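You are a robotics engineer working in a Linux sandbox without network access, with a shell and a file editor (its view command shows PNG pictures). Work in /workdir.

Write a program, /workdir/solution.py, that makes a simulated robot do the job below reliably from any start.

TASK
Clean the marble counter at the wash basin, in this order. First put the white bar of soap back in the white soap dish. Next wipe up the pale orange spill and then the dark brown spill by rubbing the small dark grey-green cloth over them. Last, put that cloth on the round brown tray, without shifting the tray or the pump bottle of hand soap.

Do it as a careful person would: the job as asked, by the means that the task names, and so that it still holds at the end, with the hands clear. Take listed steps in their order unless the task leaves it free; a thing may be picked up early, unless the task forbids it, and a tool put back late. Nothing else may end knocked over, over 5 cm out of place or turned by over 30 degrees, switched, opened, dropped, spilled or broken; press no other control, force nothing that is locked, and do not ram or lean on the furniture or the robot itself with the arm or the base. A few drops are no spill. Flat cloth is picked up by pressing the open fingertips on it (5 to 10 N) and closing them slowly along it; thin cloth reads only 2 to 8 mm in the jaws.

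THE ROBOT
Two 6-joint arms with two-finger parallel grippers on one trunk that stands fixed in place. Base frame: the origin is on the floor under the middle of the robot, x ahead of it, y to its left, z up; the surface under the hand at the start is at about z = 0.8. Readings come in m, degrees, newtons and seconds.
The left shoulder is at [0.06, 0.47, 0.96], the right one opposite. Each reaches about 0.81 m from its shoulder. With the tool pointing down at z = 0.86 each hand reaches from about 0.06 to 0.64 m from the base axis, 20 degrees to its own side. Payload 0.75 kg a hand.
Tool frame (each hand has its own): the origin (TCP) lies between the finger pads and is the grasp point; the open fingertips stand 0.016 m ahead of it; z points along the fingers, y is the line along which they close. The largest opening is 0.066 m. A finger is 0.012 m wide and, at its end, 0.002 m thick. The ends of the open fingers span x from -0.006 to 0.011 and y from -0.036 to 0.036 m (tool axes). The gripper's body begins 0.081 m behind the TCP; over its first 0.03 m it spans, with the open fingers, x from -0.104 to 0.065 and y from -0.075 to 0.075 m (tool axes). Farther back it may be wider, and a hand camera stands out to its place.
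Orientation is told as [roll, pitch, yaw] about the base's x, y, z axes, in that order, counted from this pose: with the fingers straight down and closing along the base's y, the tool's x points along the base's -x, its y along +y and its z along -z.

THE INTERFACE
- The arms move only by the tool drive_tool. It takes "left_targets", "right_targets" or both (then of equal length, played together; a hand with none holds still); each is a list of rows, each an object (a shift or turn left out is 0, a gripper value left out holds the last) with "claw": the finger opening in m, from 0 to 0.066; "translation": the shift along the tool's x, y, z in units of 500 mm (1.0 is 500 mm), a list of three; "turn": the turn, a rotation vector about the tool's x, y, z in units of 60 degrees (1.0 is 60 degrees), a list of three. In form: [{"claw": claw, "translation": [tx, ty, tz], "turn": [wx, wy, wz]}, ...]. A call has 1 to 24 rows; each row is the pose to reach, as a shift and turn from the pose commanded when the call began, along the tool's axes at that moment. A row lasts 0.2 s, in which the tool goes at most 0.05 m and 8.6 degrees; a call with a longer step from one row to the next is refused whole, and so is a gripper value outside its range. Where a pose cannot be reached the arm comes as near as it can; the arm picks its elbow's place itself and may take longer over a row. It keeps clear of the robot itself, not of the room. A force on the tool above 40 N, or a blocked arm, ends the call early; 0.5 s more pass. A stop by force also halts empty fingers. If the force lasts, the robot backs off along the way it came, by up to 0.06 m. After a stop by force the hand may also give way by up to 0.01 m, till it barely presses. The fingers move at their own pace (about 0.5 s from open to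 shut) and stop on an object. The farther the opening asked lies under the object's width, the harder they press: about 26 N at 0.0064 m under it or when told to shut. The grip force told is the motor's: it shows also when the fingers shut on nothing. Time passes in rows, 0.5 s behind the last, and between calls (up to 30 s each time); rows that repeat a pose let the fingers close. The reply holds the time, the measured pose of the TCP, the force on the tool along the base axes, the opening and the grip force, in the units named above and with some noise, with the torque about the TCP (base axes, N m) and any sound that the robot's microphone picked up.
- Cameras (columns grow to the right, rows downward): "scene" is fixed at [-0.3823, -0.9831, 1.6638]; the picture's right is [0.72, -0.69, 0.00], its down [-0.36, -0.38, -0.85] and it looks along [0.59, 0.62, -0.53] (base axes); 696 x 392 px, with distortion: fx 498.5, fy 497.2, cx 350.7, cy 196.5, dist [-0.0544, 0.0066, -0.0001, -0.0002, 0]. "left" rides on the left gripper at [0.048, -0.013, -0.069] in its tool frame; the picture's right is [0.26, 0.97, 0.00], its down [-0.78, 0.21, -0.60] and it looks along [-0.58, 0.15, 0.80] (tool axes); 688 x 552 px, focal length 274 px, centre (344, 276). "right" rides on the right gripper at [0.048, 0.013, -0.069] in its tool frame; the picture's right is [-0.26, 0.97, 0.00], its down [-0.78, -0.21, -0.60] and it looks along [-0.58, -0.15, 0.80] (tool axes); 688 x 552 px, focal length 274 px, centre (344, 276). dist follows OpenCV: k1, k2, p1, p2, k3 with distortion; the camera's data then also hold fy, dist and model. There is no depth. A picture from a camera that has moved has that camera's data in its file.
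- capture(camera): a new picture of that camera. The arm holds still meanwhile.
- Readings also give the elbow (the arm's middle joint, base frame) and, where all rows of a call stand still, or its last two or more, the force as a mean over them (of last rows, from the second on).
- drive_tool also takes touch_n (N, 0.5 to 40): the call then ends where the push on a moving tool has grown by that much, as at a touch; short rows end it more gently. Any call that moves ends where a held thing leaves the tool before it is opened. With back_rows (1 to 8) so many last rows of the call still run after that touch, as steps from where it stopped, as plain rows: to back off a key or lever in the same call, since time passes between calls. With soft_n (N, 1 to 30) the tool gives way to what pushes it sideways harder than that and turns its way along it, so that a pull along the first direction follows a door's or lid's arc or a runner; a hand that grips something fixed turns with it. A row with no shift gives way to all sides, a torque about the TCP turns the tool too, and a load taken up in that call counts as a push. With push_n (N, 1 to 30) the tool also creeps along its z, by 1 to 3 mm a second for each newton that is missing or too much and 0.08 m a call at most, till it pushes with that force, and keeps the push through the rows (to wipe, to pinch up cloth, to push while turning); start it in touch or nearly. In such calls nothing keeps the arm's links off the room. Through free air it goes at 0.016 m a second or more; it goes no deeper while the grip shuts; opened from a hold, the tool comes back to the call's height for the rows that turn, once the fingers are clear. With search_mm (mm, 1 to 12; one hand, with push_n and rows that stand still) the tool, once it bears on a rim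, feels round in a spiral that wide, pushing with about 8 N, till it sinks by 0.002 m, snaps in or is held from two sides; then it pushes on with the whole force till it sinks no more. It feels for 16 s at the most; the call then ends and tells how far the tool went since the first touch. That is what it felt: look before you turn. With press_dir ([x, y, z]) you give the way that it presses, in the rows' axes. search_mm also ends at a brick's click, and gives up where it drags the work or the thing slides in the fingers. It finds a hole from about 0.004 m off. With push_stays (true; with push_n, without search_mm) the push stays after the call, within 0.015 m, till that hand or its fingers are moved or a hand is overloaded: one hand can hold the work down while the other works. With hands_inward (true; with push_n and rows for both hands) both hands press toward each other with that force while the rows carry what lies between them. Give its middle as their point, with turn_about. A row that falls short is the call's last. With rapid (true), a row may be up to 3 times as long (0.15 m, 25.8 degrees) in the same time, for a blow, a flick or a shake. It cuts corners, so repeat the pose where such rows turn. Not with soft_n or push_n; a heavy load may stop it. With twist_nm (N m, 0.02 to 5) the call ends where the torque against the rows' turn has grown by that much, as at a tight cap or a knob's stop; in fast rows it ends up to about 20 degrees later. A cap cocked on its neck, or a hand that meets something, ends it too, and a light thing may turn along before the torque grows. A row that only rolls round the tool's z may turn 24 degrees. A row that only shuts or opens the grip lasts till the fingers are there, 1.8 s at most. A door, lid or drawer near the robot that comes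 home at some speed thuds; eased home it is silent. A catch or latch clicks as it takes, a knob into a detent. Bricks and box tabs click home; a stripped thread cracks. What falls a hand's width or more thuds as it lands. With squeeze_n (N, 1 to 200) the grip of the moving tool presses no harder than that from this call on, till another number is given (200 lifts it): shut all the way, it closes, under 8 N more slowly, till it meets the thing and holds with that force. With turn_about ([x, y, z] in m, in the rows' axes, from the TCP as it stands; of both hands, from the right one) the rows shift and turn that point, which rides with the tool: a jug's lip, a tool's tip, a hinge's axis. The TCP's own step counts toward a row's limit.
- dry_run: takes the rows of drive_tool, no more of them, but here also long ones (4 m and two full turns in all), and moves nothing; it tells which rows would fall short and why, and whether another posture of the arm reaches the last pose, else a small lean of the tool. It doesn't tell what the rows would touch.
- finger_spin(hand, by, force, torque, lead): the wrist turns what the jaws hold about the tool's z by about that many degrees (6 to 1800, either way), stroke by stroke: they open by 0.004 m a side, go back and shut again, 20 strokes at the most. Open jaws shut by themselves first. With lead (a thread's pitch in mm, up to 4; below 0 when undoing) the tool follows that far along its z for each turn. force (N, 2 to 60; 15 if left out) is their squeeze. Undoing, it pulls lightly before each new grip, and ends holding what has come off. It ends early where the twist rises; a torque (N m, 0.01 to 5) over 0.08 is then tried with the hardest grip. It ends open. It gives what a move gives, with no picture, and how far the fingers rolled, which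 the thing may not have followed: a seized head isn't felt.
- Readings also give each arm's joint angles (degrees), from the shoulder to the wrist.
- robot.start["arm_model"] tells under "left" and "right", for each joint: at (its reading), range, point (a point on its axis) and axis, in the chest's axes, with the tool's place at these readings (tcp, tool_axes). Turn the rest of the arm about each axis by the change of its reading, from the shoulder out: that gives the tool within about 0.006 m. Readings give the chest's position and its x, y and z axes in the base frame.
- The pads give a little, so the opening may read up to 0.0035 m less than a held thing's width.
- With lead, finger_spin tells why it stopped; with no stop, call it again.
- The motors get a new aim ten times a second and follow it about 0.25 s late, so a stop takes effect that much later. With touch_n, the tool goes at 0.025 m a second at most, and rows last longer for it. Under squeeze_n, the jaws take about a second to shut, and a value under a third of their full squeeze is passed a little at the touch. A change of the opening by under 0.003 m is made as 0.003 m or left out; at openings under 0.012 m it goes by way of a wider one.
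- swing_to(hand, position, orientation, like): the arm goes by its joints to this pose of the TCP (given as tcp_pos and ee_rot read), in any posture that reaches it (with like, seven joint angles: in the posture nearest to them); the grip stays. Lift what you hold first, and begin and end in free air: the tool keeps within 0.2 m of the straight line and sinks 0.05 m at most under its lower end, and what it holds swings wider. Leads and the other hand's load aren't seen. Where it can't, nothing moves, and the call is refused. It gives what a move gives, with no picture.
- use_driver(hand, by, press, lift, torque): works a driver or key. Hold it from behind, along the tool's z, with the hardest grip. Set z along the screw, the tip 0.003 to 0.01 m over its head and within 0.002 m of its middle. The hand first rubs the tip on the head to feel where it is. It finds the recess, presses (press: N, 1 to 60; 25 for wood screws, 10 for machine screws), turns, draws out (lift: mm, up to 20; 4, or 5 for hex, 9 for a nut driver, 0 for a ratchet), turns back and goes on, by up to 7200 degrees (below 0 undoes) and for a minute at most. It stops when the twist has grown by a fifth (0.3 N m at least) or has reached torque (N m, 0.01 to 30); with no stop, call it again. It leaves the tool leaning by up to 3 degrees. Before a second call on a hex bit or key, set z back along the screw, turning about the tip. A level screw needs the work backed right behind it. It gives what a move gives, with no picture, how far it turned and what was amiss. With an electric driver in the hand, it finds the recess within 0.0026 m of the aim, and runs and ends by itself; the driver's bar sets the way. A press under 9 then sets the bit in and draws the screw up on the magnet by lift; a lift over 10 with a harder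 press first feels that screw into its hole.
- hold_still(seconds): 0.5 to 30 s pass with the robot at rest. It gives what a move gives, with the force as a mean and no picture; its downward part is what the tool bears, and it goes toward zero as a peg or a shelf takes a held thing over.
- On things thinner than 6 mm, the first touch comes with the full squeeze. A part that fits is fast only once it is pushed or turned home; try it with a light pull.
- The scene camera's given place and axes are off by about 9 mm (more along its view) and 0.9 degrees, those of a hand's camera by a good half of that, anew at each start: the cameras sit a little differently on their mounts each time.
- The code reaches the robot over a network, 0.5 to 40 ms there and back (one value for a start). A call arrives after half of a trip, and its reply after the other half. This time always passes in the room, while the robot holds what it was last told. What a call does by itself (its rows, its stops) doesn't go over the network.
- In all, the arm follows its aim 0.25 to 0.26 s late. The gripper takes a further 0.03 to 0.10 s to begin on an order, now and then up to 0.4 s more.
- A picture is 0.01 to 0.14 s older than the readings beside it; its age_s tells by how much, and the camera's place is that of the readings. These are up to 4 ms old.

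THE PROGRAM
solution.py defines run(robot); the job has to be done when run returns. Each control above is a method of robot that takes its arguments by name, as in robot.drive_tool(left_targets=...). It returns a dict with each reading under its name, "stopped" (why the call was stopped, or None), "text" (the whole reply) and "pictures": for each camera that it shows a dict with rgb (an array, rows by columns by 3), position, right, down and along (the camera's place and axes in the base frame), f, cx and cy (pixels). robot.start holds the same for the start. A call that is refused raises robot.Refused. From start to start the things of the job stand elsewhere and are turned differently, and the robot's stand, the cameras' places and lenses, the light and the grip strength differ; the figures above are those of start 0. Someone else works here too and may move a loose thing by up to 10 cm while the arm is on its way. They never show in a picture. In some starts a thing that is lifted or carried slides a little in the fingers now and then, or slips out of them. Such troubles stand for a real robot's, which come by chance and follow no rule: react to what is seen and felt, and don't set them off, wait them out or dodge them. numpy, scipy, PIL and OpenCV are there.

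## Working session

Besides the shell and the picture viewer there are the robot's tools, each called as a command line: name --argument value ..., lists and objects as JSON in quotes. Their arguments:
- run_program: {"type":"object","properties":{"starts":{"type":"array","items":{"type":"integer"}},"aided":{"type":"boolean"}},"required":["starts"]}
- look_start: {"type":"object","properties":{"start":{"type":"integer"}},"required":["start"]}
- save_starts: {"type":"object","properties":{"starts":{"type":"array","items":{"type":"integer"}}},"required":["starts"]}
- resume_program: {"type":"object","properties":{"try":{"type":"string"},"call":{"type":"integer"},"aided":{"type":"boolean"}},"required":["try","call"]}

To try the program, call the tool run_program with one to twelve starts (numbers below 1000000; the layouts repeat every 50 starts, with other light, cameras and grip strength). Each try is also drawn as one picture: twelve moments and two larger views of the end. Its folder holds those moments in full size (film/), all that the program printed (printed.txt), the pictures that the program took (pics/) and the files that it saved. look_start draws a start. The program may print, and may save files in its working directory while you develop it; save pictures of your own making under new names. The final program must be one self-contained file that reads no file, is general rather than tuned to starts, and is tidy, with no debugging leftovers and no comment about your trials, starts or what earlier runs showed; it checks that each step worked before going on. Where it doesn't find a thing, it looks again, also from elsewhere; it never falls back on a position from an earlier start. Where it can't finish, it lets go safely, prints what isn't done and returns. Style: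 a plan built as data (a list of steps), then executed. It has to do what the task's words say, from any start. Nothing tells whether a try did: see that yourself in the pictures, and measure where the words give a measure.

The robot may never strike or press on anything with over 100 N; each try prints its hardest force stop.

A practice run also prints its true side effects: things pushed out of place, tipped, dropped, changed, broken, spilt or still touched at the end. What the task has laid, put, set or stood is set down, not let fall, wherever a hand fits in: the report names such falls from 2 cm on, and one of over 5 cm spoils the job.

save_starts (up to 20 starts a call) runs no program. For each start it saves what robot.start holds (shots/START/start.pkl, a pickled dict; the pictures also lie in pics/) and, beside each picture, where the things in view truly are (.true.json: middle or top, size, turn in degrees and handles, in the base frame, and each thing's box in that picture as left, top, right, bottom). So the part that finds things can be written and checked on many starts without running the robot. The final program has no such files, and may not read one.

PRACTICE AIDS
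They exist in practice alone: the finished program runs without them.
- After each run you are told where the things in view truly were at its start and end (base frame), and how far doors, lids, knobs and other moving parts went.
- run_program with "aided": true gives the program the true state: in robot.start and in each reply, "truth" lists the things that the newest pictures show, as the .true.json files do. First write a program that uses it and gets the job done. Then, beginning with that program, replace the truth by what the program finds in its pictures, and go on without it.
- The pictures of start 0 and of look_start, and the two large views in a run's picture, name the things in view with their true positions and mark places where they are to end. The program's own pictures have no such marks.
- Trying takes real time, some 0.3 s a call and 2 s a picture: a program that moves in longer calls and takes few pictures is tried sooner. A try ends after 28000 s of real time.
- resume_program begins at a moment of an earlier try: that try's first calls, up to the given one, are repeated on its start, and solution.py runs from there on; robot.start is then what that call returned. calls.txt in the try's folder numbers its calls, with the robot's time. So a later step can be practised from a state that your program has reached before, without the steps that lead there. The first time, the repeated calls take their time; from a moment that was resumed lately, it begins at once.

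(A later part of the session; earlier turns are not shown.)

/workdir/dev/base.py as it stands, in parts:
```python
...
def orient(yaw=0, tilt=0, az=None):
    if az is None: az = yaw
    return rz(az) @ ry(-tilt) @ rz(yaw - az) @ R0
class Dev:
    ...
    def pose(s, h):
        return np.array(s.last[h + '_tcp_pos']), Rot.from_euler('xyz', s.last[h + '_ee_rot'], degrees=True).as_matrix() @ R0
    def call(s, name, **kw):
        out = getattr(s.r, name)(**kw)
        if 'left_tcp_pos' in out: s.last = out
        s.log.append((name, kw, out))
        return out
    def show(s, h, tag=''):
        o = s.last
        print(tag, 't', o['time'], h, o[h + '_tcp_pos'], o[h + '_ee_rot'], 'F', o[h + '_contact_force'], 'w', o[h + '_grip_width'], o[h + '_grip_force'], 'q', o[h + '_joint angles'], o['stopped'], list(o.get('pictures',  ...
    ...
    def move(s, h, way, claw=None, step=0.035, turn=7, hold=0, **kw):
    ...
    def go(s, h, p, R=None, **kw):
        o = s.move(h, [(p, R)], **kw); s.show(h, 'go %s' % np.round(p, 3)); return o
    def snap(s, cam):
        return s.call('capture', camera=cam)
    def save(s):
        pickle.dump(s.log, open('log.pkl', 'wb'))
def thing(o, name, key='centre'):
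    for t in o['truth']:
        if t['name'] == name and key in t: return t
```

```bash
cd /workdir; ls -R runs/002_start0; cut -c1-600 runs/002_start0/printed.txt | head -70; cat runs/002_start0/calls.txt | cut -c1-200
```

```text
runs/002_start0:
calls.txt
film
film.png
log.pkl
pics
printed.txt
solution.py

runs/002_start0/film:
00_0s.png
01_0s.png
02_5s.png
03_5s.png
04_5s.png
05_5s.png
06_8s.png
07_8s.png
08_8s.png
09_8s.png
10_9s.png
11_9s.png

runs/002_start0/pics:
000_left.json
000_left.png
000_right.json
000_right.png
000_scene.json
000_scene.png
003_right.json
003_right.png
006_right.json
006_right.png
009_left.json
009_left.png
011_left.json
011_left.png
012_scene.json
012_scene.png
dict_keys(['stopped', 'text', 'time', 'left_tcp_pos', 'left_ee_rot', 'left_contact_force', 'left_moment', 'left_grip_width', 'left_grip_force', 'left_joint angles', 'left_elbow', 'right_tcp_pos', 'right_ee_rot', 'right_contact_force', 'right_moment', 'right_grip_width', 'right_grip_force', 'right_joint angles', 'right_elbow', 'chest position', 'chest axes', 'truth', 'pictures', 'arm_model']) ['Refused', 'start']
go [ 0.414 -0.337  1.076] t 0.9 right [0.4145, -0.3371, 1.0682] [-0.3, 0.9, 0.1] F [-5.8, -2.5, -9.0] w 0.066 0.1 q [20.5, 4.4, 0.0, 83.1, 0.0, 93.5, 20.4] None []
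time: 0.9
left_tcp_pos: [0.2862, 0.0489, 1.0414]
left_ee_rot: [0.5, 0.3, -0.1]
left_contact_force: [3.7, -7.5, 5.0]
left_moment: [0.27, 0.15, 0.0]
left_grip_width: 0.066
left_grip_force: 0.1
left_joint angles: [61.8, 25.3, 0.0, 58.0, 0.0, 97.4, 61.6]
left_elbow: [0.1458, 0.3099, 1.206]
right_tcp_pos: [0.4145, -0.3371, 1.0682]
right_ee_rot: [-0.3, 0.9, 0.1]
right_contact_force: [-5.8, -2.5, -9.0]
right_moment: [0.25, -0.29, 0.01]
right_grip_width: 0.066
right_grip_force: 0.1
right_joint angles: [20.5, 4.4, 0.0, 83.1, 0.0, 93.5, 20.4]
right_elbow: [0.137, -0.4413, 1.2549]
right joints allow a turn about the tool's z of: [150.0, -190.0]
chest position: [0.0001, -0.0001, 0.9599]
chest axes: [[1.0, 0.0, 0.0], [0.0, 1.0, 0.0], [0.0, 0.0, 1.0]]
dict_keys(['stopped', 'text', 'time', 'left_tcp_pos', 'left_ee_rot', 'left_contact_force', 'left_moment', 'left_grip_width', 'left_grip_force', 'left_joint angles', 'left_elbow', 'right_tcp_pos', 'right_ee_rot', 'right_contact_force', 'right_moment', 'right_grip_width', 'right_grip_force', 'right_joint angles', 'right_elbow', "right joints allow a turn about the tool's z of", 'chest position', 'chest axes', 'truth', 'pictures'])
go [ 0.33 -0.5   1.08] t 2.7 right [0.3315, -0.4966, 1.0822] [0.6, -0.5, 0.0] F [13.2, 0.3, 6.8] w 0.066 0.0 q [-6.1, -16.5, 0.0, 103.2, 0.7, 92.9, -6.1] None []
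taken
dict_keys(['stopped', 'text', 'taken', 'truth', 'pictures'])
{'stopped': None, 'text': 'left hand would fall short: row 1 (row 1: the arm is stretched; short by 0.13 m and 0.0 degrees; no clear posture reaches the last pose from here)', 'left hand would fall short': 'row 1 (row 1: the arm is stretched; short by 0.13 m and 0.0 degrees; no clear posture reaches the last pose from here)', 'truth': [{'name': 'bar of soap', 'centre': [0.355, -0.57, 0.815], 'size': [0.087, 0.057, 0.03], 'yaw': 46.0, 'tilt': 0, 'foot_top_z': [0.8, 0.83]}, {'name': 'soap dish', 'top': [0.556, -0.529, 0.81], 'size': [0.091, 0.056], 'yaw': -75.0}, {'name': 'cleaning cloth', 'cent
go [ 0.36 -0.5   1.05] t 3.8 right [0.3543, -0.5028, 1.0557] [0.3, 18.9, -0.1] F [-15.1, 0.5, -8.4] w 0.066 0.1 q [-5.4, 0.2, 0.0, 92.6, -1.5, 106.0, -5.4] None []
go [0.36 0.2  1.05] t 5.3 left [0.3623, 0.1985, 1.0465] [0.7, 20.8, 0.4] F [-1.5, 1.6, -6.3] w 0.066 0.1 q [36.2, 20.9, 0.0, 66.3, 12.4, 109.7, 38.9] None []
go [0.52 0.42 1.05] t 7.6 left [0.5157, 0.4212, 1.0558] [-1.6, -0.3, 0.0] F [-10.4, 0.4, -2.4] w 0.066 0.2 q [5.4, 20.0, 0.0, 63.5, 1.6, 96.1, 5.5] None []
time: 9.1
left_tcp_pos: [0.5167, 0.4213, 1.0556]
left_ee_rot: [-1.6, -0.6, -0.1]
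left_contact_force: [-11.4, -0.2, -4.0]
left_mean force: [-6.38, 0.07, -0.61]
left_moment: [-0.08, 0.03, 0.06]
left_grip_width: 0.066
left_grip_force: 0.0
left_joint angles: [5.4, 20.0, 0.0, 63.5, 1.6, 95.7, 5.4]
left_elbow: [0.2182, 0.4549, 1.2208]
right_tcp_pos: [0.3558, -0.5026, 1.0561]
right_ee_rot: [0.2, 19.0, -0.1]
right_contact_force: [-10.2, 0.2, -4.9]
right_mean force: [-11.65, 0.4, -5.88]
right_moment: [0.07, -0.38, 0.05]
right_grip_width: 0.066
right_grip_force: 0.0
right_joint angles: [-5.3, 0.7, 0.0, 92.1, -1.6, 106.3, -5.4]
right_elbow: [0.123, -0.476, 1.2591]
chest position: [0.0001, -0.0001, 0.9599]
chest axes: [[1.0, 0.0, 0.0], [0.0, 1.0, 0.0], [0.0, 0.0, 1.0]]
1 0.9 s drive_tool
2 2.7 s drive_tool
3 2.7 s capture
4 2.7 s dry_run
5 3.8 s drive_tool
6 3.8 s capture
7 5.3 s drive_tool
8 5.3 s capture
9 7.6 s drive_tool
10 7.6 s capture
11 7.6 s capture
12 9.1 s hold_still
```

View /workdir/runs/002_start0/film.png

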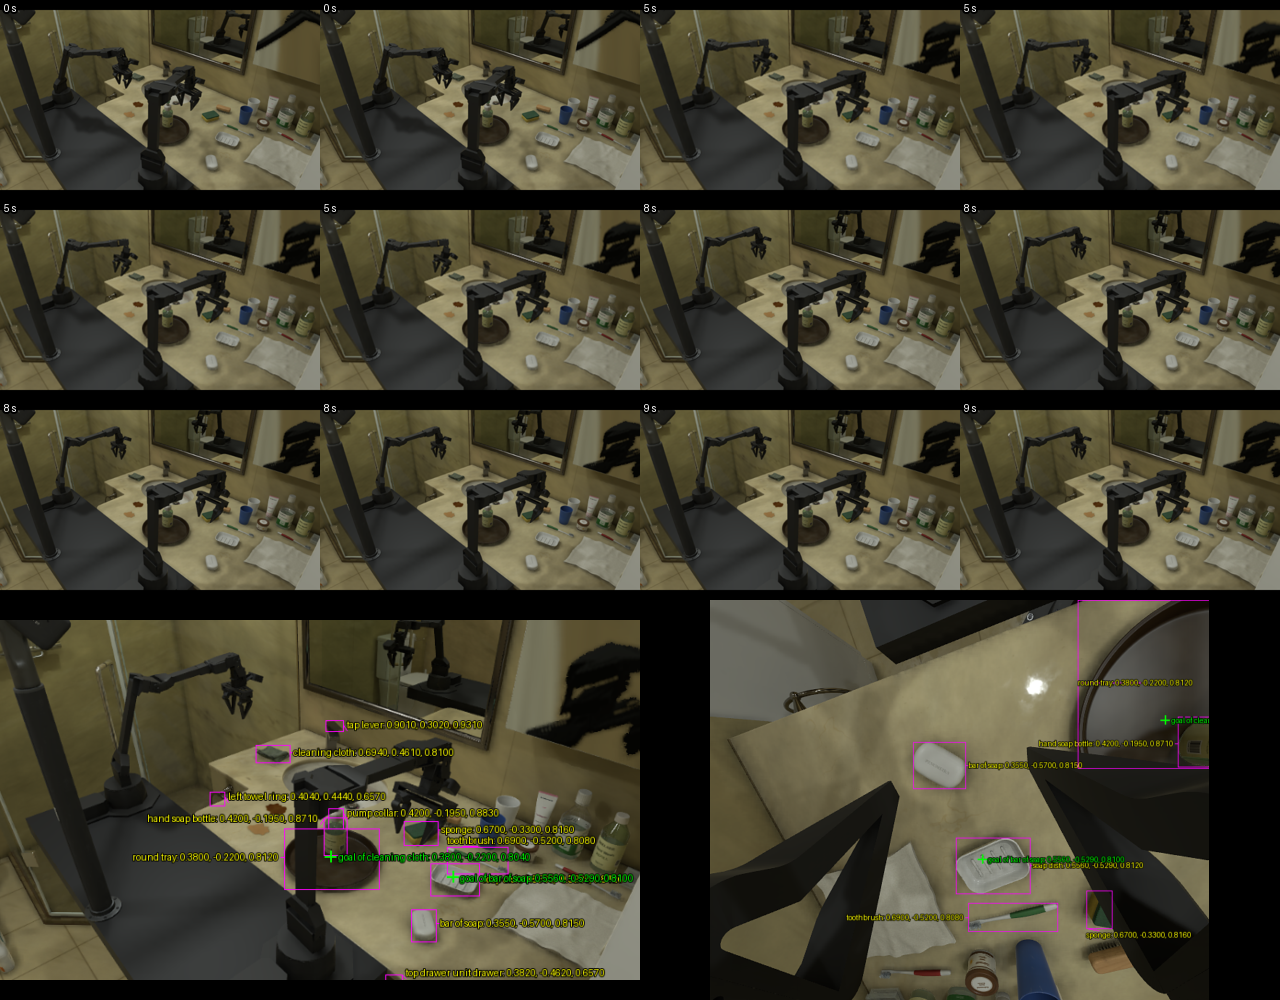

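```bash
cd /workdir; cat > dev/tools.py <<'E'
import cv2, numpy as np, pickle, json, glob
from scipy.spatial.transform import Rotation as Rot
np.set_printoptions(precision=4,suppress=True,linewidth=200)
R0=np.diag([-1.,1,-1])
def proj(p,P):
    R=np.array([p['right'],p['down'],p['along']]); q=(np.asarray(P)-p['position'])@R.T
    x=q[...,0]/q[...,2]; y=q[...,1]/q[...,2]
    if 'dist' in p:
        k1,k2,p1,p2,k3=p['dist']; r2=x*x+y*y; s=1+k1*r2+k2*r2*r2+k3*r2**3
        x,y=x*s+2*p1*x*y+p2*(r2+2*x*x), y*s+p1*(r2+2*y*y)+2*p2*x*y
    return np.stack([x*p['f']+p['cx'], y*p.get('fy',p['f'])+p['cy']],-1)
def rect(c,size,yaw,z):
    a=np.radians(yaw); u=np.array([np.cos(a),np.sin(a)]); v=np.array([-u[1],u[0]])
    return np.array([[*(np.array(c[:2])+i*u*size[0]/2+j*v*size[1]/2),z] for i,j in((1,1),(1,-1),(-1,-1),(-1,1))])
def overlay(p,truth):
    im=p['rgb'][:,:,::-1].copy()
    def pl(P,col=(0,255,0)):
        if ((P-p['position'])@p['along']).min()>0.01: cv2.polylines(im,[np.round(proj(p,P)*16).astype(np.int32)],True,col,1,cv2.LINE_AA,4)
    for t in truth:
        if 'centre' not in t: continue
        if t['name']=='bar of soap': pl(rect(t['centre'],t['size'],t['yaw'],t['centre'][2]))
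        if t['name']=='soap dish': pl(rect(t['centre'],t['size'],t['yaw'],0.824))
        if t['name']=='round tray':
            a=np.linspace(0,2*np.pi,60); pl(np.stack([t['centre'][0]+.139*np.cos(a),t['centre'][1]+.139*np.sin(a),a*0+.824],1))
        if t['name']=='cleaning cloth': pl(np.array(t['corners']))
    return im
def sheet(ims,path,cols=3,scale=1):
    h=max(i.shape[0] for i in ims); w=max(i.shape[1] for i in ims)
    ims=[cv2.copyMakeBorder(i,0,h-i.shape[0],0,w-i.shape[1],0) for i in ims]
    while len(ims)%cols: ims.append(ims[0]*0)
    M=np.vstack([np.hstack(ims[i:i+cols]) for i in range(0,len(ims),cols)])
    if scale!=1: M=cv2.resize(M,None,fx=scale,fy=scale,interpolation=cv2.INTER_AREA if scale<1 else cv2.INTER_CUBIC)
    cv2.imwrite(path,M)
def label(im,s):
    cv2.putText(im,str(s),(8,24),0,0.7,(0,255,255),2); return im
def load(run):
    return pickle.load(open(glob.glob(f'/workdir/runs/{run}*/log.pkl')[0],'rb'))
E
cat > /tmp/v.py <<'E'
import sys; sys.path.insert(0,'dev')
from tools import *
L=load('002'); ims=[]
T=L[0][2]['truth']
for i,(n,k,o) in enumerate(L):
    for c,p in o.get('pictures',{}).items():
        if c!='scene': ims.append(label(overlay(p,T),f'{i} {c}'))
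sheet(ims,'viz/a.png')
E
python3 /tmp/v.py
```

```text
(no output)
```

View /workdir/viz/a.png

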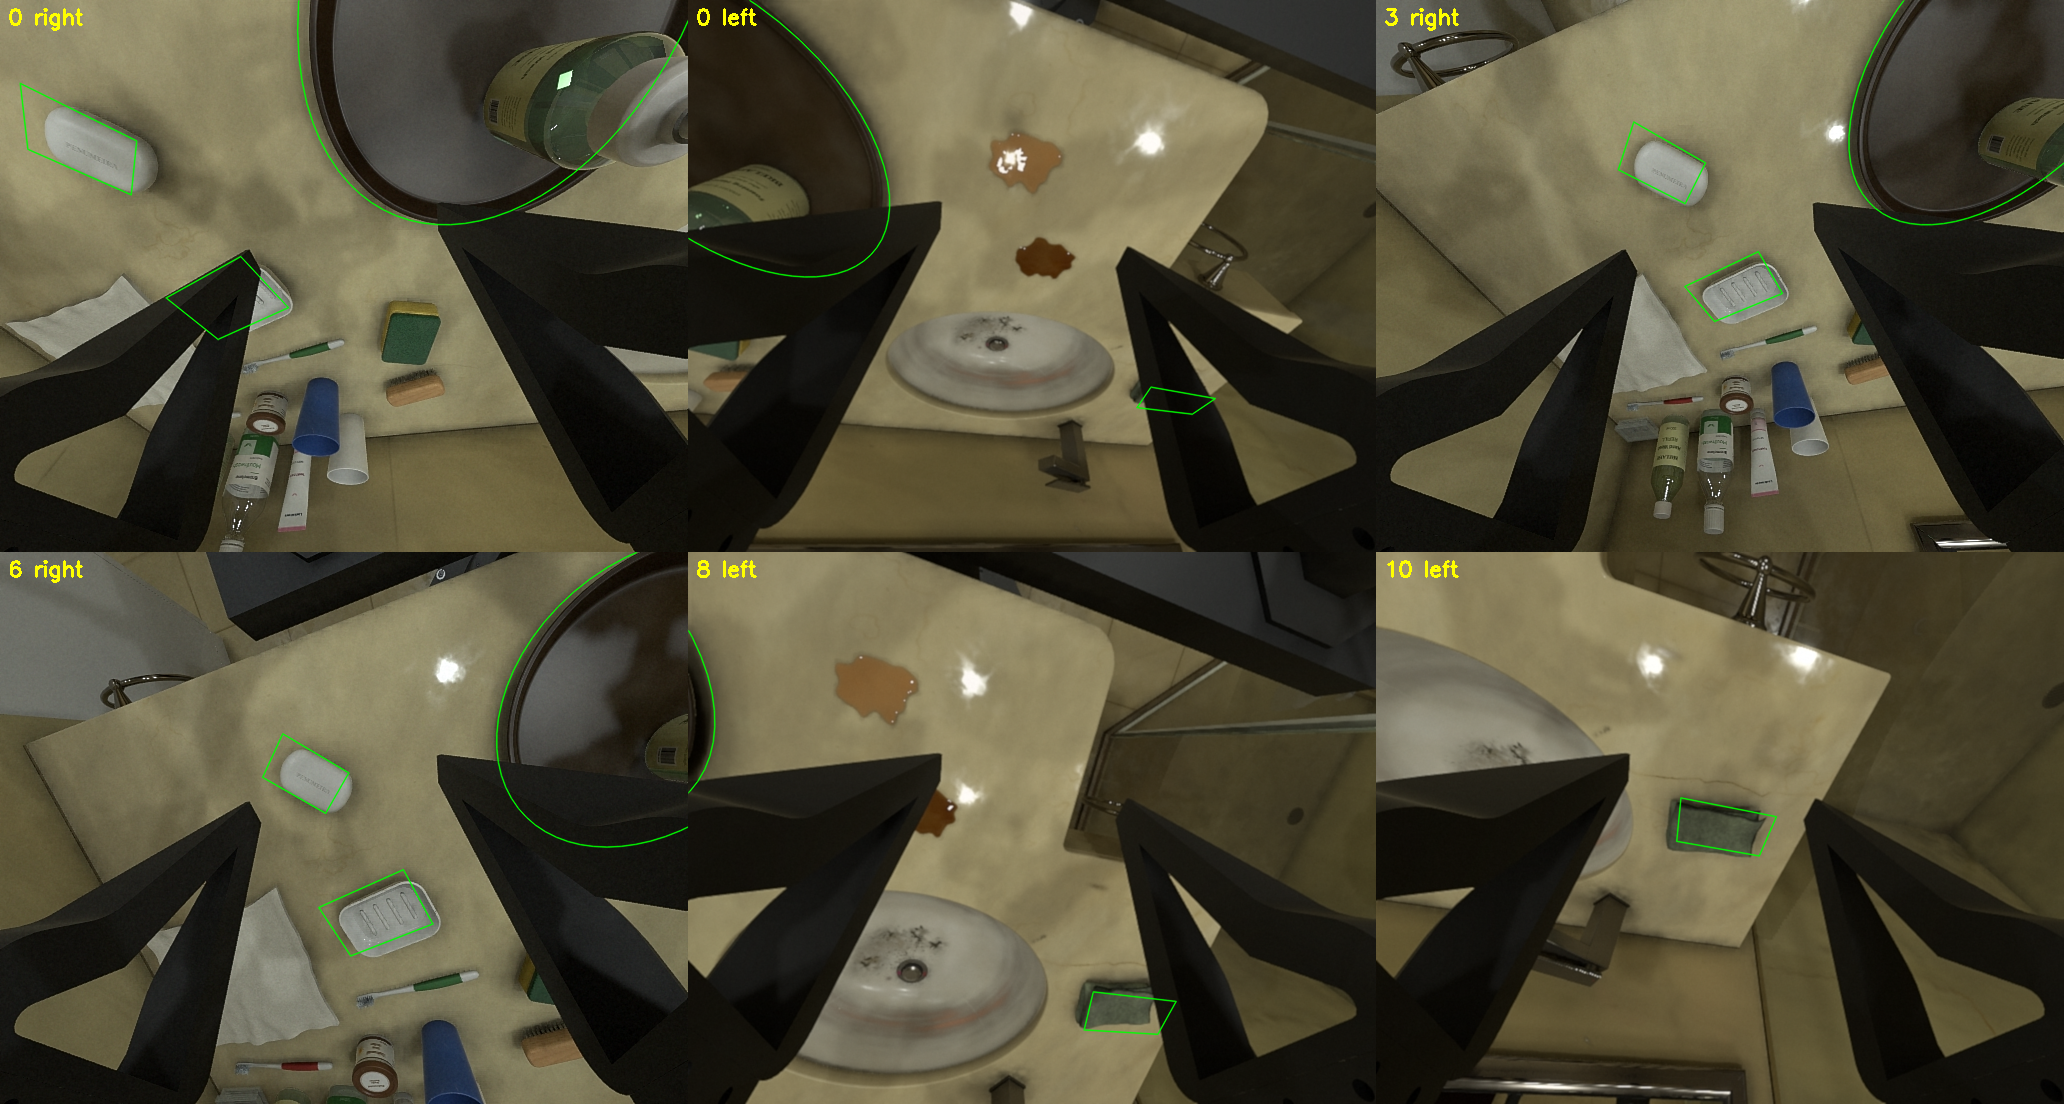

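```bash
cd /workdir; cat > dev/e2.py <<'E'
def run(robot):
    d = Dev(robot); h = 'left'
    try:
        c = np.array(thing(robot.start, 'cleaning cloth')['centre'])
        p, R = d.pose('right')
        d.move('right', [(p + [0, -0.02, 0.08], orient()), ([0.3, -0.55, 1.08], orient())])
        R = orient(0, 30); z = R[:, 2]
        tip = np.array([c[0], c[1], 0.80])
        d.go(h, [0.5, 0.42, 1.03], orient(0, 10))
        d.go(h, tip - 0.016 * z - 0.10 * z, R); d.snap(h)
        d.go(h, tip - 0.016 * z + [0, 0, 0.045], R); d.go(h, tip - 0.016 * z + [0, 0, 0.045], R); d.snap(h)
        d.go(h, tip - 0.016 * z + [0, 0, 0.012], R, step=0.008); d.snap(h)
        for i in range(2):
            d.call('drive_tool', left_targets=[{}] * 8, push_n=8, press_dir=(R.T @ [0, 0, -1]).tolist()); d.show(h, 'push')
        d.snap(h)
        d.call('drive_tool', left_targets=[{'claw': w} for w in np.linspace(0.06, 0, 13).tolist()] + [{'claw': 0}] * 3, push_n=8, press_dir=(R.T @ [0, 0, -1]).tolist()); d.show(h, 'close')
        print(d.last['text'])
        d.snap(h); d.snap('scene')
        p, _ = d.pose(h)
        d.go(h, p + [-0.02, 0, 0.06], R, step=0.015); d.snap(h); d.snap('scene'); print(thing(d.log[-1][2], 'cleaning cloth'))
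        d.go(h, p + [-0.05, 0, 0.14], R, step=0.015); d.snap(h); d.snap('scene'); print(thing(d.log[-1][2], 'cleaning cloth'))
        d.move(h, [([0.52, 0.36, 0.95], orient(0, 10)), ([0.36, 0.2, 0.95], orient(0, 0))]); d.show(h); d.snap(h); d.snap('scene'); print(thing(d.log[-1][2], 'cleaning cloth'))
    finally:
        d.save()
E
cat dev/base.py dev/e2.py > solution.py
```

```text
(no output)
```

run_program --starts '[1]' --aided true

```text
start 1: the program ran to its end; ended at 28 s after 24 calls; force stops 0; side effects: cloth is still touched; cloth was laid on the spill, not wiped over it; picture: runs/003_start1/film.png
truly, at the start (base frame, m): bar of soap middle [0.319, -0.542, 0.815], turned -55.0 degrees; soap dish top [0.595, -0.465, 0.81], turned 89.0 degrees; cleaning cloth middle [0.695, 0.461, 0.81], its own corners [[0.642, 0.516, 0.818], [0.648, 0.525, 0.822], [0.726, 0.519, 0.803], [0.723, 0.514, 0.801]], 18% lying open; round tray top [0.38, -0.22, 0.804], turned -90.0 degrees; soap pump middle [0.419, -0.193, 0.98], slid to -0.0 (shut 0.0, open 0.012); pump collar middle [0.42, -0.195, 0.883], turned -90.0 degrees; hand soap bottle middle [0.42, -0.195, 0.871], turned -90.0 degrees; round tray middle [0.38, -0.22, 0.812], turned -90.0 degrees
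truly, at the end (base frame, m): bar of soap middle [0.319, -0.542, 0.815], turned -55.0 degrees; soap dish top [0.595, -0.465, 0.81], turned 89.0 degrees; cleaning cloth middle [0.354, 0.196, 0.929], its own corners [[0.322, 0.242, 0.947], [0.331, 0.25, 0.941], [0.364, 0.217, 0.889], [0.357, 0.215, 0.891]], 9% lying open; round tray top [0.38, -0.22, 0.804], turned -90.0 degrees; left towel ring middle [0.404, 0.444, 0.657], turned to 0.0 degrees (shut 0.0, open 90.0); soap pump middle [0.419, -0.193, 0.98], slid to -0.0 (shut 0.0, open 0.012); pump collar middle [0.42, -0.195, 0.883], turned -90.0 degrees; hand soap bottle middle [0.42, -0.195, 0.871], turned -90.0 degrees; soap dish middle [0.595, -0.465, 0.812], turned 89.0 degrees; round tray middle [0.38, -0.22, 0.812], turned -90.0 degrees
truly, parts that move: soap pump slides from 0 (shut) to 12 (open) mm: -0 at the start, -0 to -0 on the way, -0 at the end; left towel ring turns from 0 (shut) to 90 (open) degrees: 0 at the start, 0 to 0 on the way, 0 at the end; tap lever turns from 0 (shut) to 25 (open) degrees: -0 at the start, -0 to -0 on the way, -0 at the end; tap temperature swivel turns from -40 (shut) to 40 (open) degrees: 14 at the start, 14 to 14 on the way, 14 at the end; pop-up waste slides from 0 (shut) to 11 (open) mm: -0 at the start, -0 to -0 on the way, -0 at the end
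eft [0.6926, 0.4625, 0.822] [0.5, -31.3, -0.4] F [-9.6, -1.0, 12.0] w 0.0659 0.0 q [0.9, 46.6, 0.0, 69.1, -1.4, 33.1, 1.6] None []
close t 20.8 left [0.6959, 0.4628, 0.8223] [0.1, -32.3, 0.0] F [2.3, 0.4, 11.7] w 0.0154 28.4 q [0.8, 46.8, 0.0, 69.0, -1.0, 32.0, 1.5] None []
time: 20.8
left_tcp_pos: [0.6959, 0.4628, 0.8223]
left_ee_rot: [0.1, -32.3, 0.0]
left_contact_force: [2.3, 0.4, 11.7]
left_mean force: [-4.48, -0.12, 11.71]
left_moment: [0.08, 0.11, -0.03]
left_grip_width: 0.0154
left_grip_force: 28.4
left_joint angles: [0.8, 46.8, 0.0, 69.0, -1.0, 32.0, 1.5]
left_elbow: [0.3188, 0.466, 1.122]
right_tcp_pos: [0.2986, -0.5517, 1.0784]
right_ee_rot: [0.9, 0.4, -0.2]
right_contact_force: [4.6, -1.5, 1.3]
right_mean force: [5.19, -1.38, 1.81]
right_moment: [-0.01, 0.14, -0.02]
right_grip_width: 0.0659
right_grip_force: 0.0
right_joint angles: [-19.5, -19.7, 0.0, 106.7, 0.7, 93.7, -19.3]
right_elbow: [0.0177, -0.4552, 1.263]
left joints allow a turn about the tool's z of: [170.0, -170.0]
chest position: [-0.0004, -0.0002, 0.96]
chest axes: [[1.0, 0.0, 0.0003], [0.0, 1.0, 0.0002], [-0.0003, -0.0002, 1.0]]
go [0.676 0.463 0.882] t 22.3 left [0.6671, 0.4634, 0.8414] [0.2, -25.6, 0.1] F [11.2, 0.4, -7.4] w 0.015 26.0 q [0.8, 42.3, 0.0, 71.3, -0.9, 40.8, 1.5] None []
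{'name': 'cleaning cloth', 'centre': [0.671, 0.463, 0.825], 'corners': [[0.713, 0.43, 0.809], [0.695, 0.508, 0.807], [0.64, 0.516, 0.824], [0.639, 0.424, 0.821]], 'top_z': 0.86, 'own_corners': [[0.632, 0.507, 0.823], [0.64, 0.516, 0.824], [0.698, 0.492, 0.802], [0.695, 0.487, 0.801]], 'lies_open': 0.1}
go [0.646 0.463 0.962] t 24.7 left [0.6464, 0.4625, 0.9624] [0.0, -29.9, -0.2] F [7.6, -0.1, -6.0] w 0.015 26.3 q [0.8, 28.0, 0.0, 73.8, -0.3, 48.4, 0.7] None []
{'name': 'cleaning cloth', 'centre': [0.651, 0.463, 0.945], 'corners': [[0.673, 0.504, 0.923], [0.622, 0.515, 0.943], [0.615, 0.43, 0.933], [0.683, 0.423, 0.928]], 'top_z': 0.979, 'own_corners': [[0.614, 0.507, 0.942], [0.622, 0.515, 0.943], [0.679, 0.483, 0.913], [0.672, 0.482, 0.912]], 'lies_open': 0.1}
 t 27.8 left [0.3623, 0.201, 0.9525] [1.0, -2.4, -0.2] F [4.7, -3.9, -2.0] w 0.015 25.9 q [42.8, 10.9, 0.0, 96.9, -2.4, 71.2, 43.4] None []
{'name': 'cleaning cloth', 'centre': [0.354, 0.196, 0.929], 'corners': [[0.4, 0.202, 0.928], [0.331, 0.25, 0.941], [0.318, 0.162, 0.936], [0.376, 0.156, 0.908]], 'top_z': 0.976, 'own_corners': [[0.322, 0.242, 0.947], [0.331, 0.25, 0.941], [0.364, 0.217, 0.889], [0.357, 0.215, 0.891]], 'lies_open': 0.09}
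```

```bash
cd /workdir; grep -E "^(go|push|close| t)" runs/003_start1/printed.txt | cut -c1-250
cat > dev/show.py <<'E'
import sys; sys.path.insert(0,'/workdir/dev')
from tools import *
run=sys.argv[1]; cams=sys.argv[2].split(','); lo=int(sys.argv[3]) if len(sys.argv)>3 else 0; hi=int(sys.argv[4]) if len(sys.argv)>4 else 9999
scale=float(sys.argv[5]) if len(sys.argv)>5 else 0.6
ims=[]
for f in sorted(glob.glob(f'/workdir/runs/{run}*/pics/*.png')):
    b=f.split('/')[-1][:-4]; n,c=b.split('_')
    if c in cams and lo<=int(n)<=hi: ims.append(label(cv2.imread(f),b))
sheet(ims,'/workdir/viz/a.png',cols=max(2,int(round(2.4/scale))) if len(ims)>1 else 1,scale=scale)
print(len(ims))
E
python3 dev/show.py 003 left,scene 1
```

```text
go [0.5  0.42 1.03] t 5.9 left [0.4966, 0.4213, 1.0261] [-0.7, -9.1, 0.2] F [-12.8, 1.7, -6.2] w 0.0659 0.1 q [6.5, 9.6, 0.0, 84.7, -0.4, 76.6, 6.6] None []
go [0.637 0.461 0.9  ] t 7.6 left [0.6387, 0.4588, 0.9072] [-0.6, -29.9, 0.2] F [-17.7, -0.8, 0.3] w 0.0659 0.1 q [1.1, 29.7, 0.0, 81.9, -0.1, 38.5, 1.3] None []
go [0.687 0.461 0.859] t 8.5 left [0.6885, 0.4597, 0.8608] [-0.2, -30.4, -0.1] F [-21.7, -0.4, 1.4] w 0.0659 0.0 q [1.0, 42.7, 0.0, 68.2, -0.5, 38.7, 1.2] None []
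go [0.687 0.461 0.859] t 9.2 left [0.6897, 0.4611, 0.8598] [0.0, -30.5, 0.2] F [-1.5, 0.6, 5.2] w 0.0659 0.0 q [1.0, 43.0, 0.0, 67.9, -0.9, 38.6, 1.7] None []
go [0.687 0.461 0.826] t 10.8 left [0.6903, 0.4623, 0.8285] [0.4, -30.6, -0.1] F [6.0, 0.2, 6.0] w 0.0659 0.0 q [1.0, 45.8, 0.0, 69.0, -1.4, 34.6, 1.8] None []
push t 12.9 left [0.6921, 0.4624, 0.8221] [0.5, -31.2, -0.4] F [-9.7, -0.7, 11.7] w 0.0659 0.1 q [0.9, 46.5, 0.0, 69.1, -1.4, 33.2, 1.6] None []
push t 15.0 left [0.6926, 0.4625, 0.822] [0.5, -31.3, -0.4] F [-9.6, -1.0, 12.0] w 0.0659 0.0 q [0.9, 46.6, 0.0, 69.1, -1.4, 33.1, 1.6] None []
close t 20.8 left [0.6959, 0.4628, 0.8223] [0.1, -32.3, 0.0] F [2.3, 0.4, 11.7] w 0.0154 28.4 q [0.8, 46.8, 0.0, 69.0, -1.0, 32.0, 1.5] None []
go [0.676 0.463 0.882] t 22.3 left [0.6671, 0.4634, 0.8414] [0.2, -25.6, 0.1] F [11.2, 0.4, -7.4] w 0.015 26.0 q [0.8, 42.3, 0.0, 71.3, -0.9, 40.8, 1.5] None []
go [0.646 0.463 0.962] t 24.7 left [0.6464, 0.4625, 0.9624] [0.0, -29.9, -0.2] F [7.6, -0.1, -6.0] w 0.015 26.3 q [0.8, 28.0, 0.0, 73.8, -0.3, 48.4, 0.7] None []
 t 27.8 left [0.3623, 0.201, 0.9525] [1.0, -2.4, -0.2] F [4.7, -3.9, -2.0] w 0.015 25.9 q [42.8, 10.9, 0.0, 96.9, -2.4, 71.2, 43.4] None []
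12
```

View /workdir/viz/a.png

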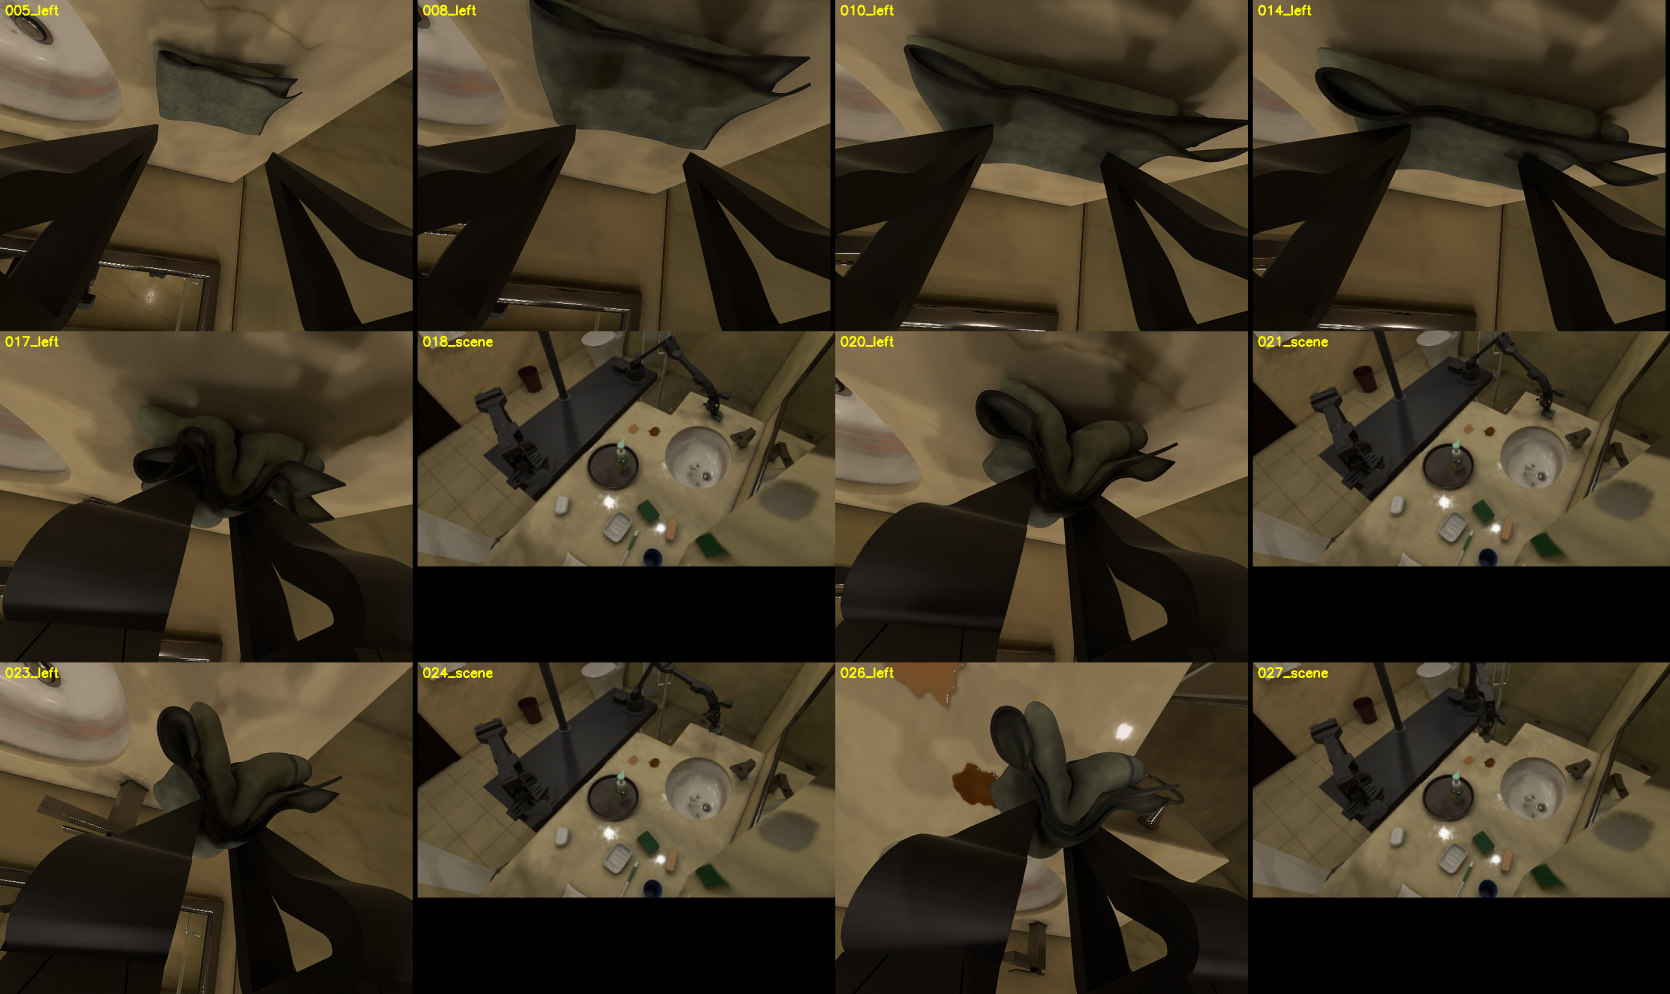

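```bash
cd /workdir; cat runs/003_start1/calls.txt | tail -5; cat > dev/e3.py <<'E'
def run(robot):
    d = Dev(robot); h = 'left'
    try:
        R = orient(0, 0)
        o = np.array([0.32, 0.04]); b = np.array([0.44, 0.10])
        d.go(h, [o[0], o[1], 0.90], R); d.snap(h)
        d.go(h, [o[0], o[1], 0.83], R, step=0.012); d.snap(h); print(thing(d.log[-1][2], 'cleaning cloth'))
        d.call('drive_tool', left_targets=[{}] * 8, push_n=5); d.show(h, 'push'); d.snap(h); print(thing(d.log[-1][2], 'cleaning cloth'))
        rows = [{'translation': [0, 0.035 * np.sin(2 * np.pi * i / 12) / 0.5, 0]} for i in range(1, 25)]
        d.call('drive_tool', left_targets=rows, push_n=5); d.show(h, 'wipe'); d.snap(h); print(thing(d.log[-1][2], 'cleaning cloth'))
        p, _ = d.pose(h)
        d.go(h, p + [0, 0, 0.12], R, step=0.02)
        d.go(h, [0.40, 0.06, 0.98], R); d.snap(h); d.snap('scene'); print(thing(d.log[-1][2], 'cleaning cloth'))
    finally:
        d.save()
E
cat dev/base.py dev/e3.py > solution.py
```

```text
20 24.7 s capture
21 24.7 s capture
22 27.8 s drive_tool
23 27.8 s capture
24 27.8 s capture
```

resume_program --try "003_start1" --call 22 --aided true

```text
start 1: the program ran to its end; ended at 42 s after 12 calls; force stops 0; side effects: cloth is still touched; picture: runs/004_start1/film.png
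truly, at the start (base frame, m): bar of soap middle [0.319, -0.542, 0.815], turned -55.0 degrees; soap dish top [0.595, -0.465, 0.81], turned 89.0 degrees; cleaning cloth middle [0.695, 0.461, 0.81], its own corners [[0.642, 0.516, 0.818], [0.648, 0.525, 0.822], [0.726, 0.519, 0.803], [0.723, 0.514, 0.801]], 18% lying open; round tray top [0.38, -0.22, 0.804], turned -90.0 degrees; soap pump middle [0.419, -0.193, 0.98], slid to -0.0 (shut 0.0, open 0.012); pump collar middle [0.42, -0.195, 0.883], turned -90.0 degrees; hand soap bottle middle [0.42, -0.195, 0.871], turned -90.0 degrees; round tray middle [0.38, -0.22, 0.812], turned -90.0 degrees
truly, at the end (base frame, m): bar of soap middle [0.319, -0.542, 0.815], turned -55.0 degrees; soap dish top [0.595, -0.465, 0.81], turned 89.0 degrees; cleaning cloth middle [0.387, 0.052, 0.979], its own corners [[0.352, 0.097, 0.995], [0.36, 0.105, 0.988], [0.394, 0.069, 0.938], [0.387, 0.067, 0.94]], 10% lying open; round tray top [0.38, -0.22, 0.804], turned -90.0 degrees; soap pump middle [0.419, -0.193, 0.98], slid to -0.0 (shut 0.0, open 0.012); pump collar middle [0.42, -0.195, 0.883], turned -90.0 degrees; hand soap bottle middle [0.42, -0.195, 0.871], turned -90.0 degrees; round tray middle [0.38, -0.22, 0.812], turned -90.0 degrees; soap dish middle [0.595, -0.465, 0.812], turned 89.0 degrees
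truly, parts that move: soap pump slides from 0 (shut) to 12 (open) mm: -0 at the start, -0 to -0 on the way, -0 at the end; left towel ring turns from 0 (shut) to 90 (open) degrees: 0 at the start, 0 to 0 on the way, 0 at the end; tap lever turns from 0 (shut) to 25 (open) degrees: -0 at the start, -0 to -0 on the way, -0 at the end; tap temperature swivel turns from -40 (shut) to 40 (open) degrees: 14 at the start, 14 to 14 on the way, 14 at the end; pop-up waste slides from 0 (shut) to 11 (open) mm: -0 at the start, -0 to -0 on the way, -0 at the end
go [0.32 0.04 0.9 ] t 29.3 left [0.3207, 0.0444, 0.9085] [-0.1, -0.4, -0.2] F [-9.9, 16.6, -3.2] w 0.015 26.0 q [58.6, 31.6, 0.0, 73.1, -0.3, 75.0, 58.4] None []
go [0.32 0.04 0.83] t 31.2 left [0.3201, 0.0335, 0.8374] [-0.9, -0.5, 0.1] F [3.6, -2.8, 7.6] w 0.015 25.9 q [59.2, 37.8, 0.0, 76.5, 0.0, 64.7, 59.3] None []
{'name': 'cleaning cloth', 'centre': [0.309, 0.028, 0.818], 'corners': [[0.355, 0.034, 0.812], [0.282, 0.079, 0.824], [0.273, -0.005, 0.827], [0.33, -0.021, 0.802]], 'top_z': 0.86, 'own_corners': [[0.273, 0.07, 0.83], [0.282, 0.079, 0.824], [0.316, 0.065, 0.801], [0.309, 0.061, 0.801]], 'lies_open': 0.11}
push t 33.4 left [0.32, 0.0331, 0.8349] [-1.2, -0.7, 0.1] F [-0.7, 0.2, 9.0] w 0.015 26.0 q [59.2, 37.9, 0.0, 76.8, 0.1, 64.0, 59.3] None []
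{'name': 'cleaning cloth', 'centre': [0.309, 0.027, 0.817], 'corners': [[0.355, 0.033, 0.81], [0.281, 0.079, 0.823], [0.264, 0.011, 0.803], [0.33, -0.022, 0.802]], 'top_z': 0.858, 'own_corners': [[0.271, 0.069, 0.827], [0.281, 0.079, 0.823], [0.316, 0.065, 0.801], [0.309, 0.061, 0.801]], 'lies_open': 0.11}
wipe t 38.7 left [0.3178, 0.0258, 0.8306] [-1.7, -0.7, 0.2] F [7.8, -19.2, 10.7] w 0.015 26.1 q [59.8, 38.9, 0.0, 75.8, 0.3, 63.5, 59.8] None []
{'name': 'cleaning cloth', 'centre': [0.306, 0.02, 0.815], 'corners': [[0.352, 0.026, 0.806], [0.28, 0.072, 0.82], [0.26, 0.003, 0.803], [0.324, -0.031, 0.805]], 'top_z': 0.854, 'own_corners': [[0.268, 0.061, 0.823], [0.28, 0.072, 0.82], [0.312, 0.057, 0.801], [0.306, 0.053, 0.801]], 'lies_open': 0.11}
go [0.318 0.026 0.951] t 40.4 left [0.3182, 0.0354, 0.9194] [3.5, 2.2, 0.2] F [-0.6, 1.8, -9.3] w 0.015 26.4 q [59.2, 35.8, 0.0, 63.7, 0.1, 84.6, 59.3] None []
go [0.4  0.06 0.98] t 41.6 left [0.3975, 0.0591, 1.0017] [-1.6, -1.3, 0.1] F [-15.2, 18.6, -8.9] w 0.015 25.7 q [50.6, 36.6, 0.0, 46.5, 0.0, 94.8, 50.6] None []
{'name': 'cleaning cloth', 'centre': [0.387, 0.052, 0.979], 'corners': [[0.436, 0.052, 0.976], [0.36, 0.105, 0.988], [0.342, 0.035, 0.966], [0.404, 0.007, 0.96]], 'top_z': 1.025, 'own_corners': [[0.352, 0.097, 0.995], [0.36, 0.105, 0.988], [0.394, 0.069, 0.938], [0.387, 0.067, 0.94]], 'lies_open': 0.1}
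```

```bash
cd /workdir; python3 dev/show.py 004 left,scene 0 999 0.7
```

```text
6
```

View /workdir/viz/a.png

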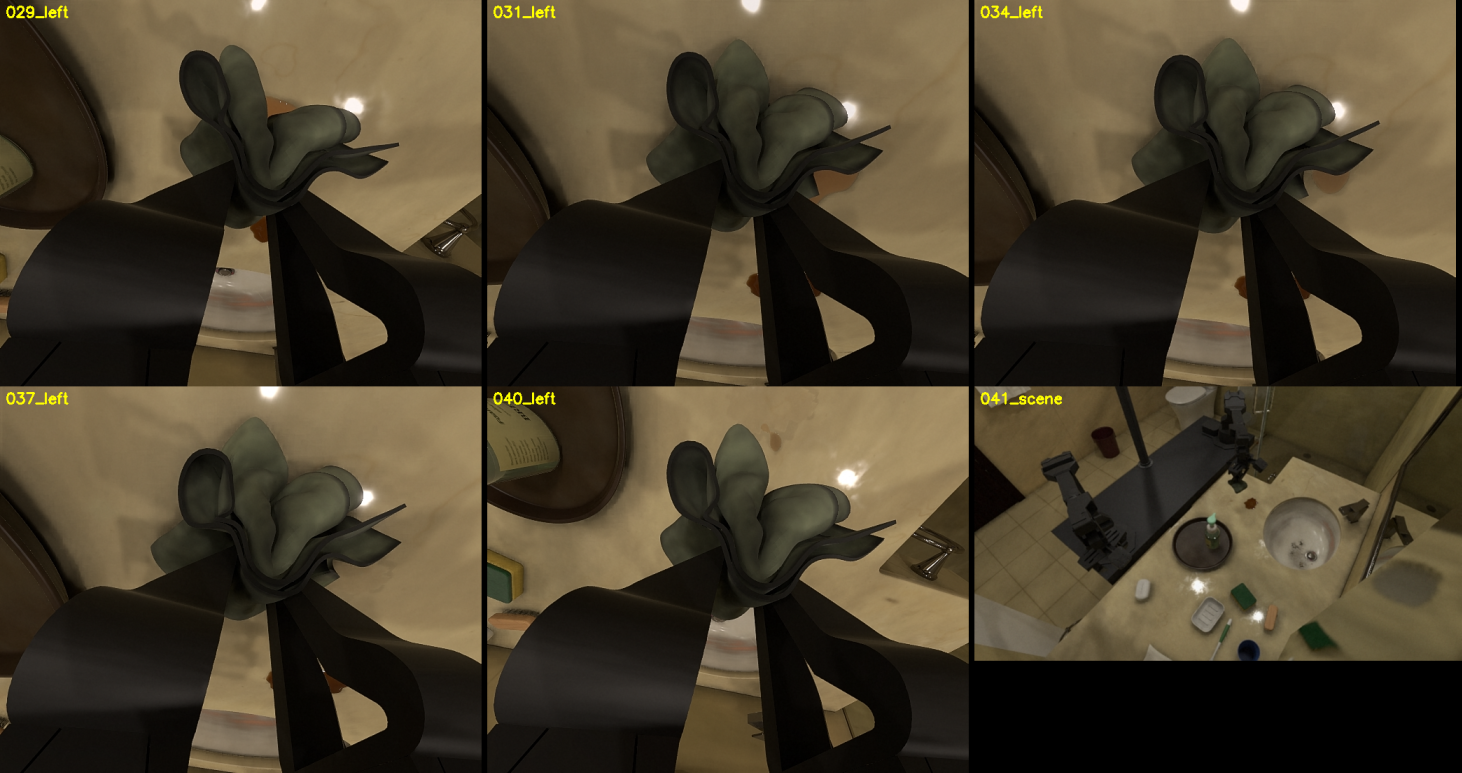

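```bash
cd /workdir; python3 -c "
import cv2
a=cv2.imread('runs/004_start1/pics/040_left.png')[:220,250:600]
cv2.imwrite('viz/a.png',cv2.resize(a,None,fx=3,fy=3,interpolation=cv2.INTER_CUBIC))"
```

```text
(no output)
```

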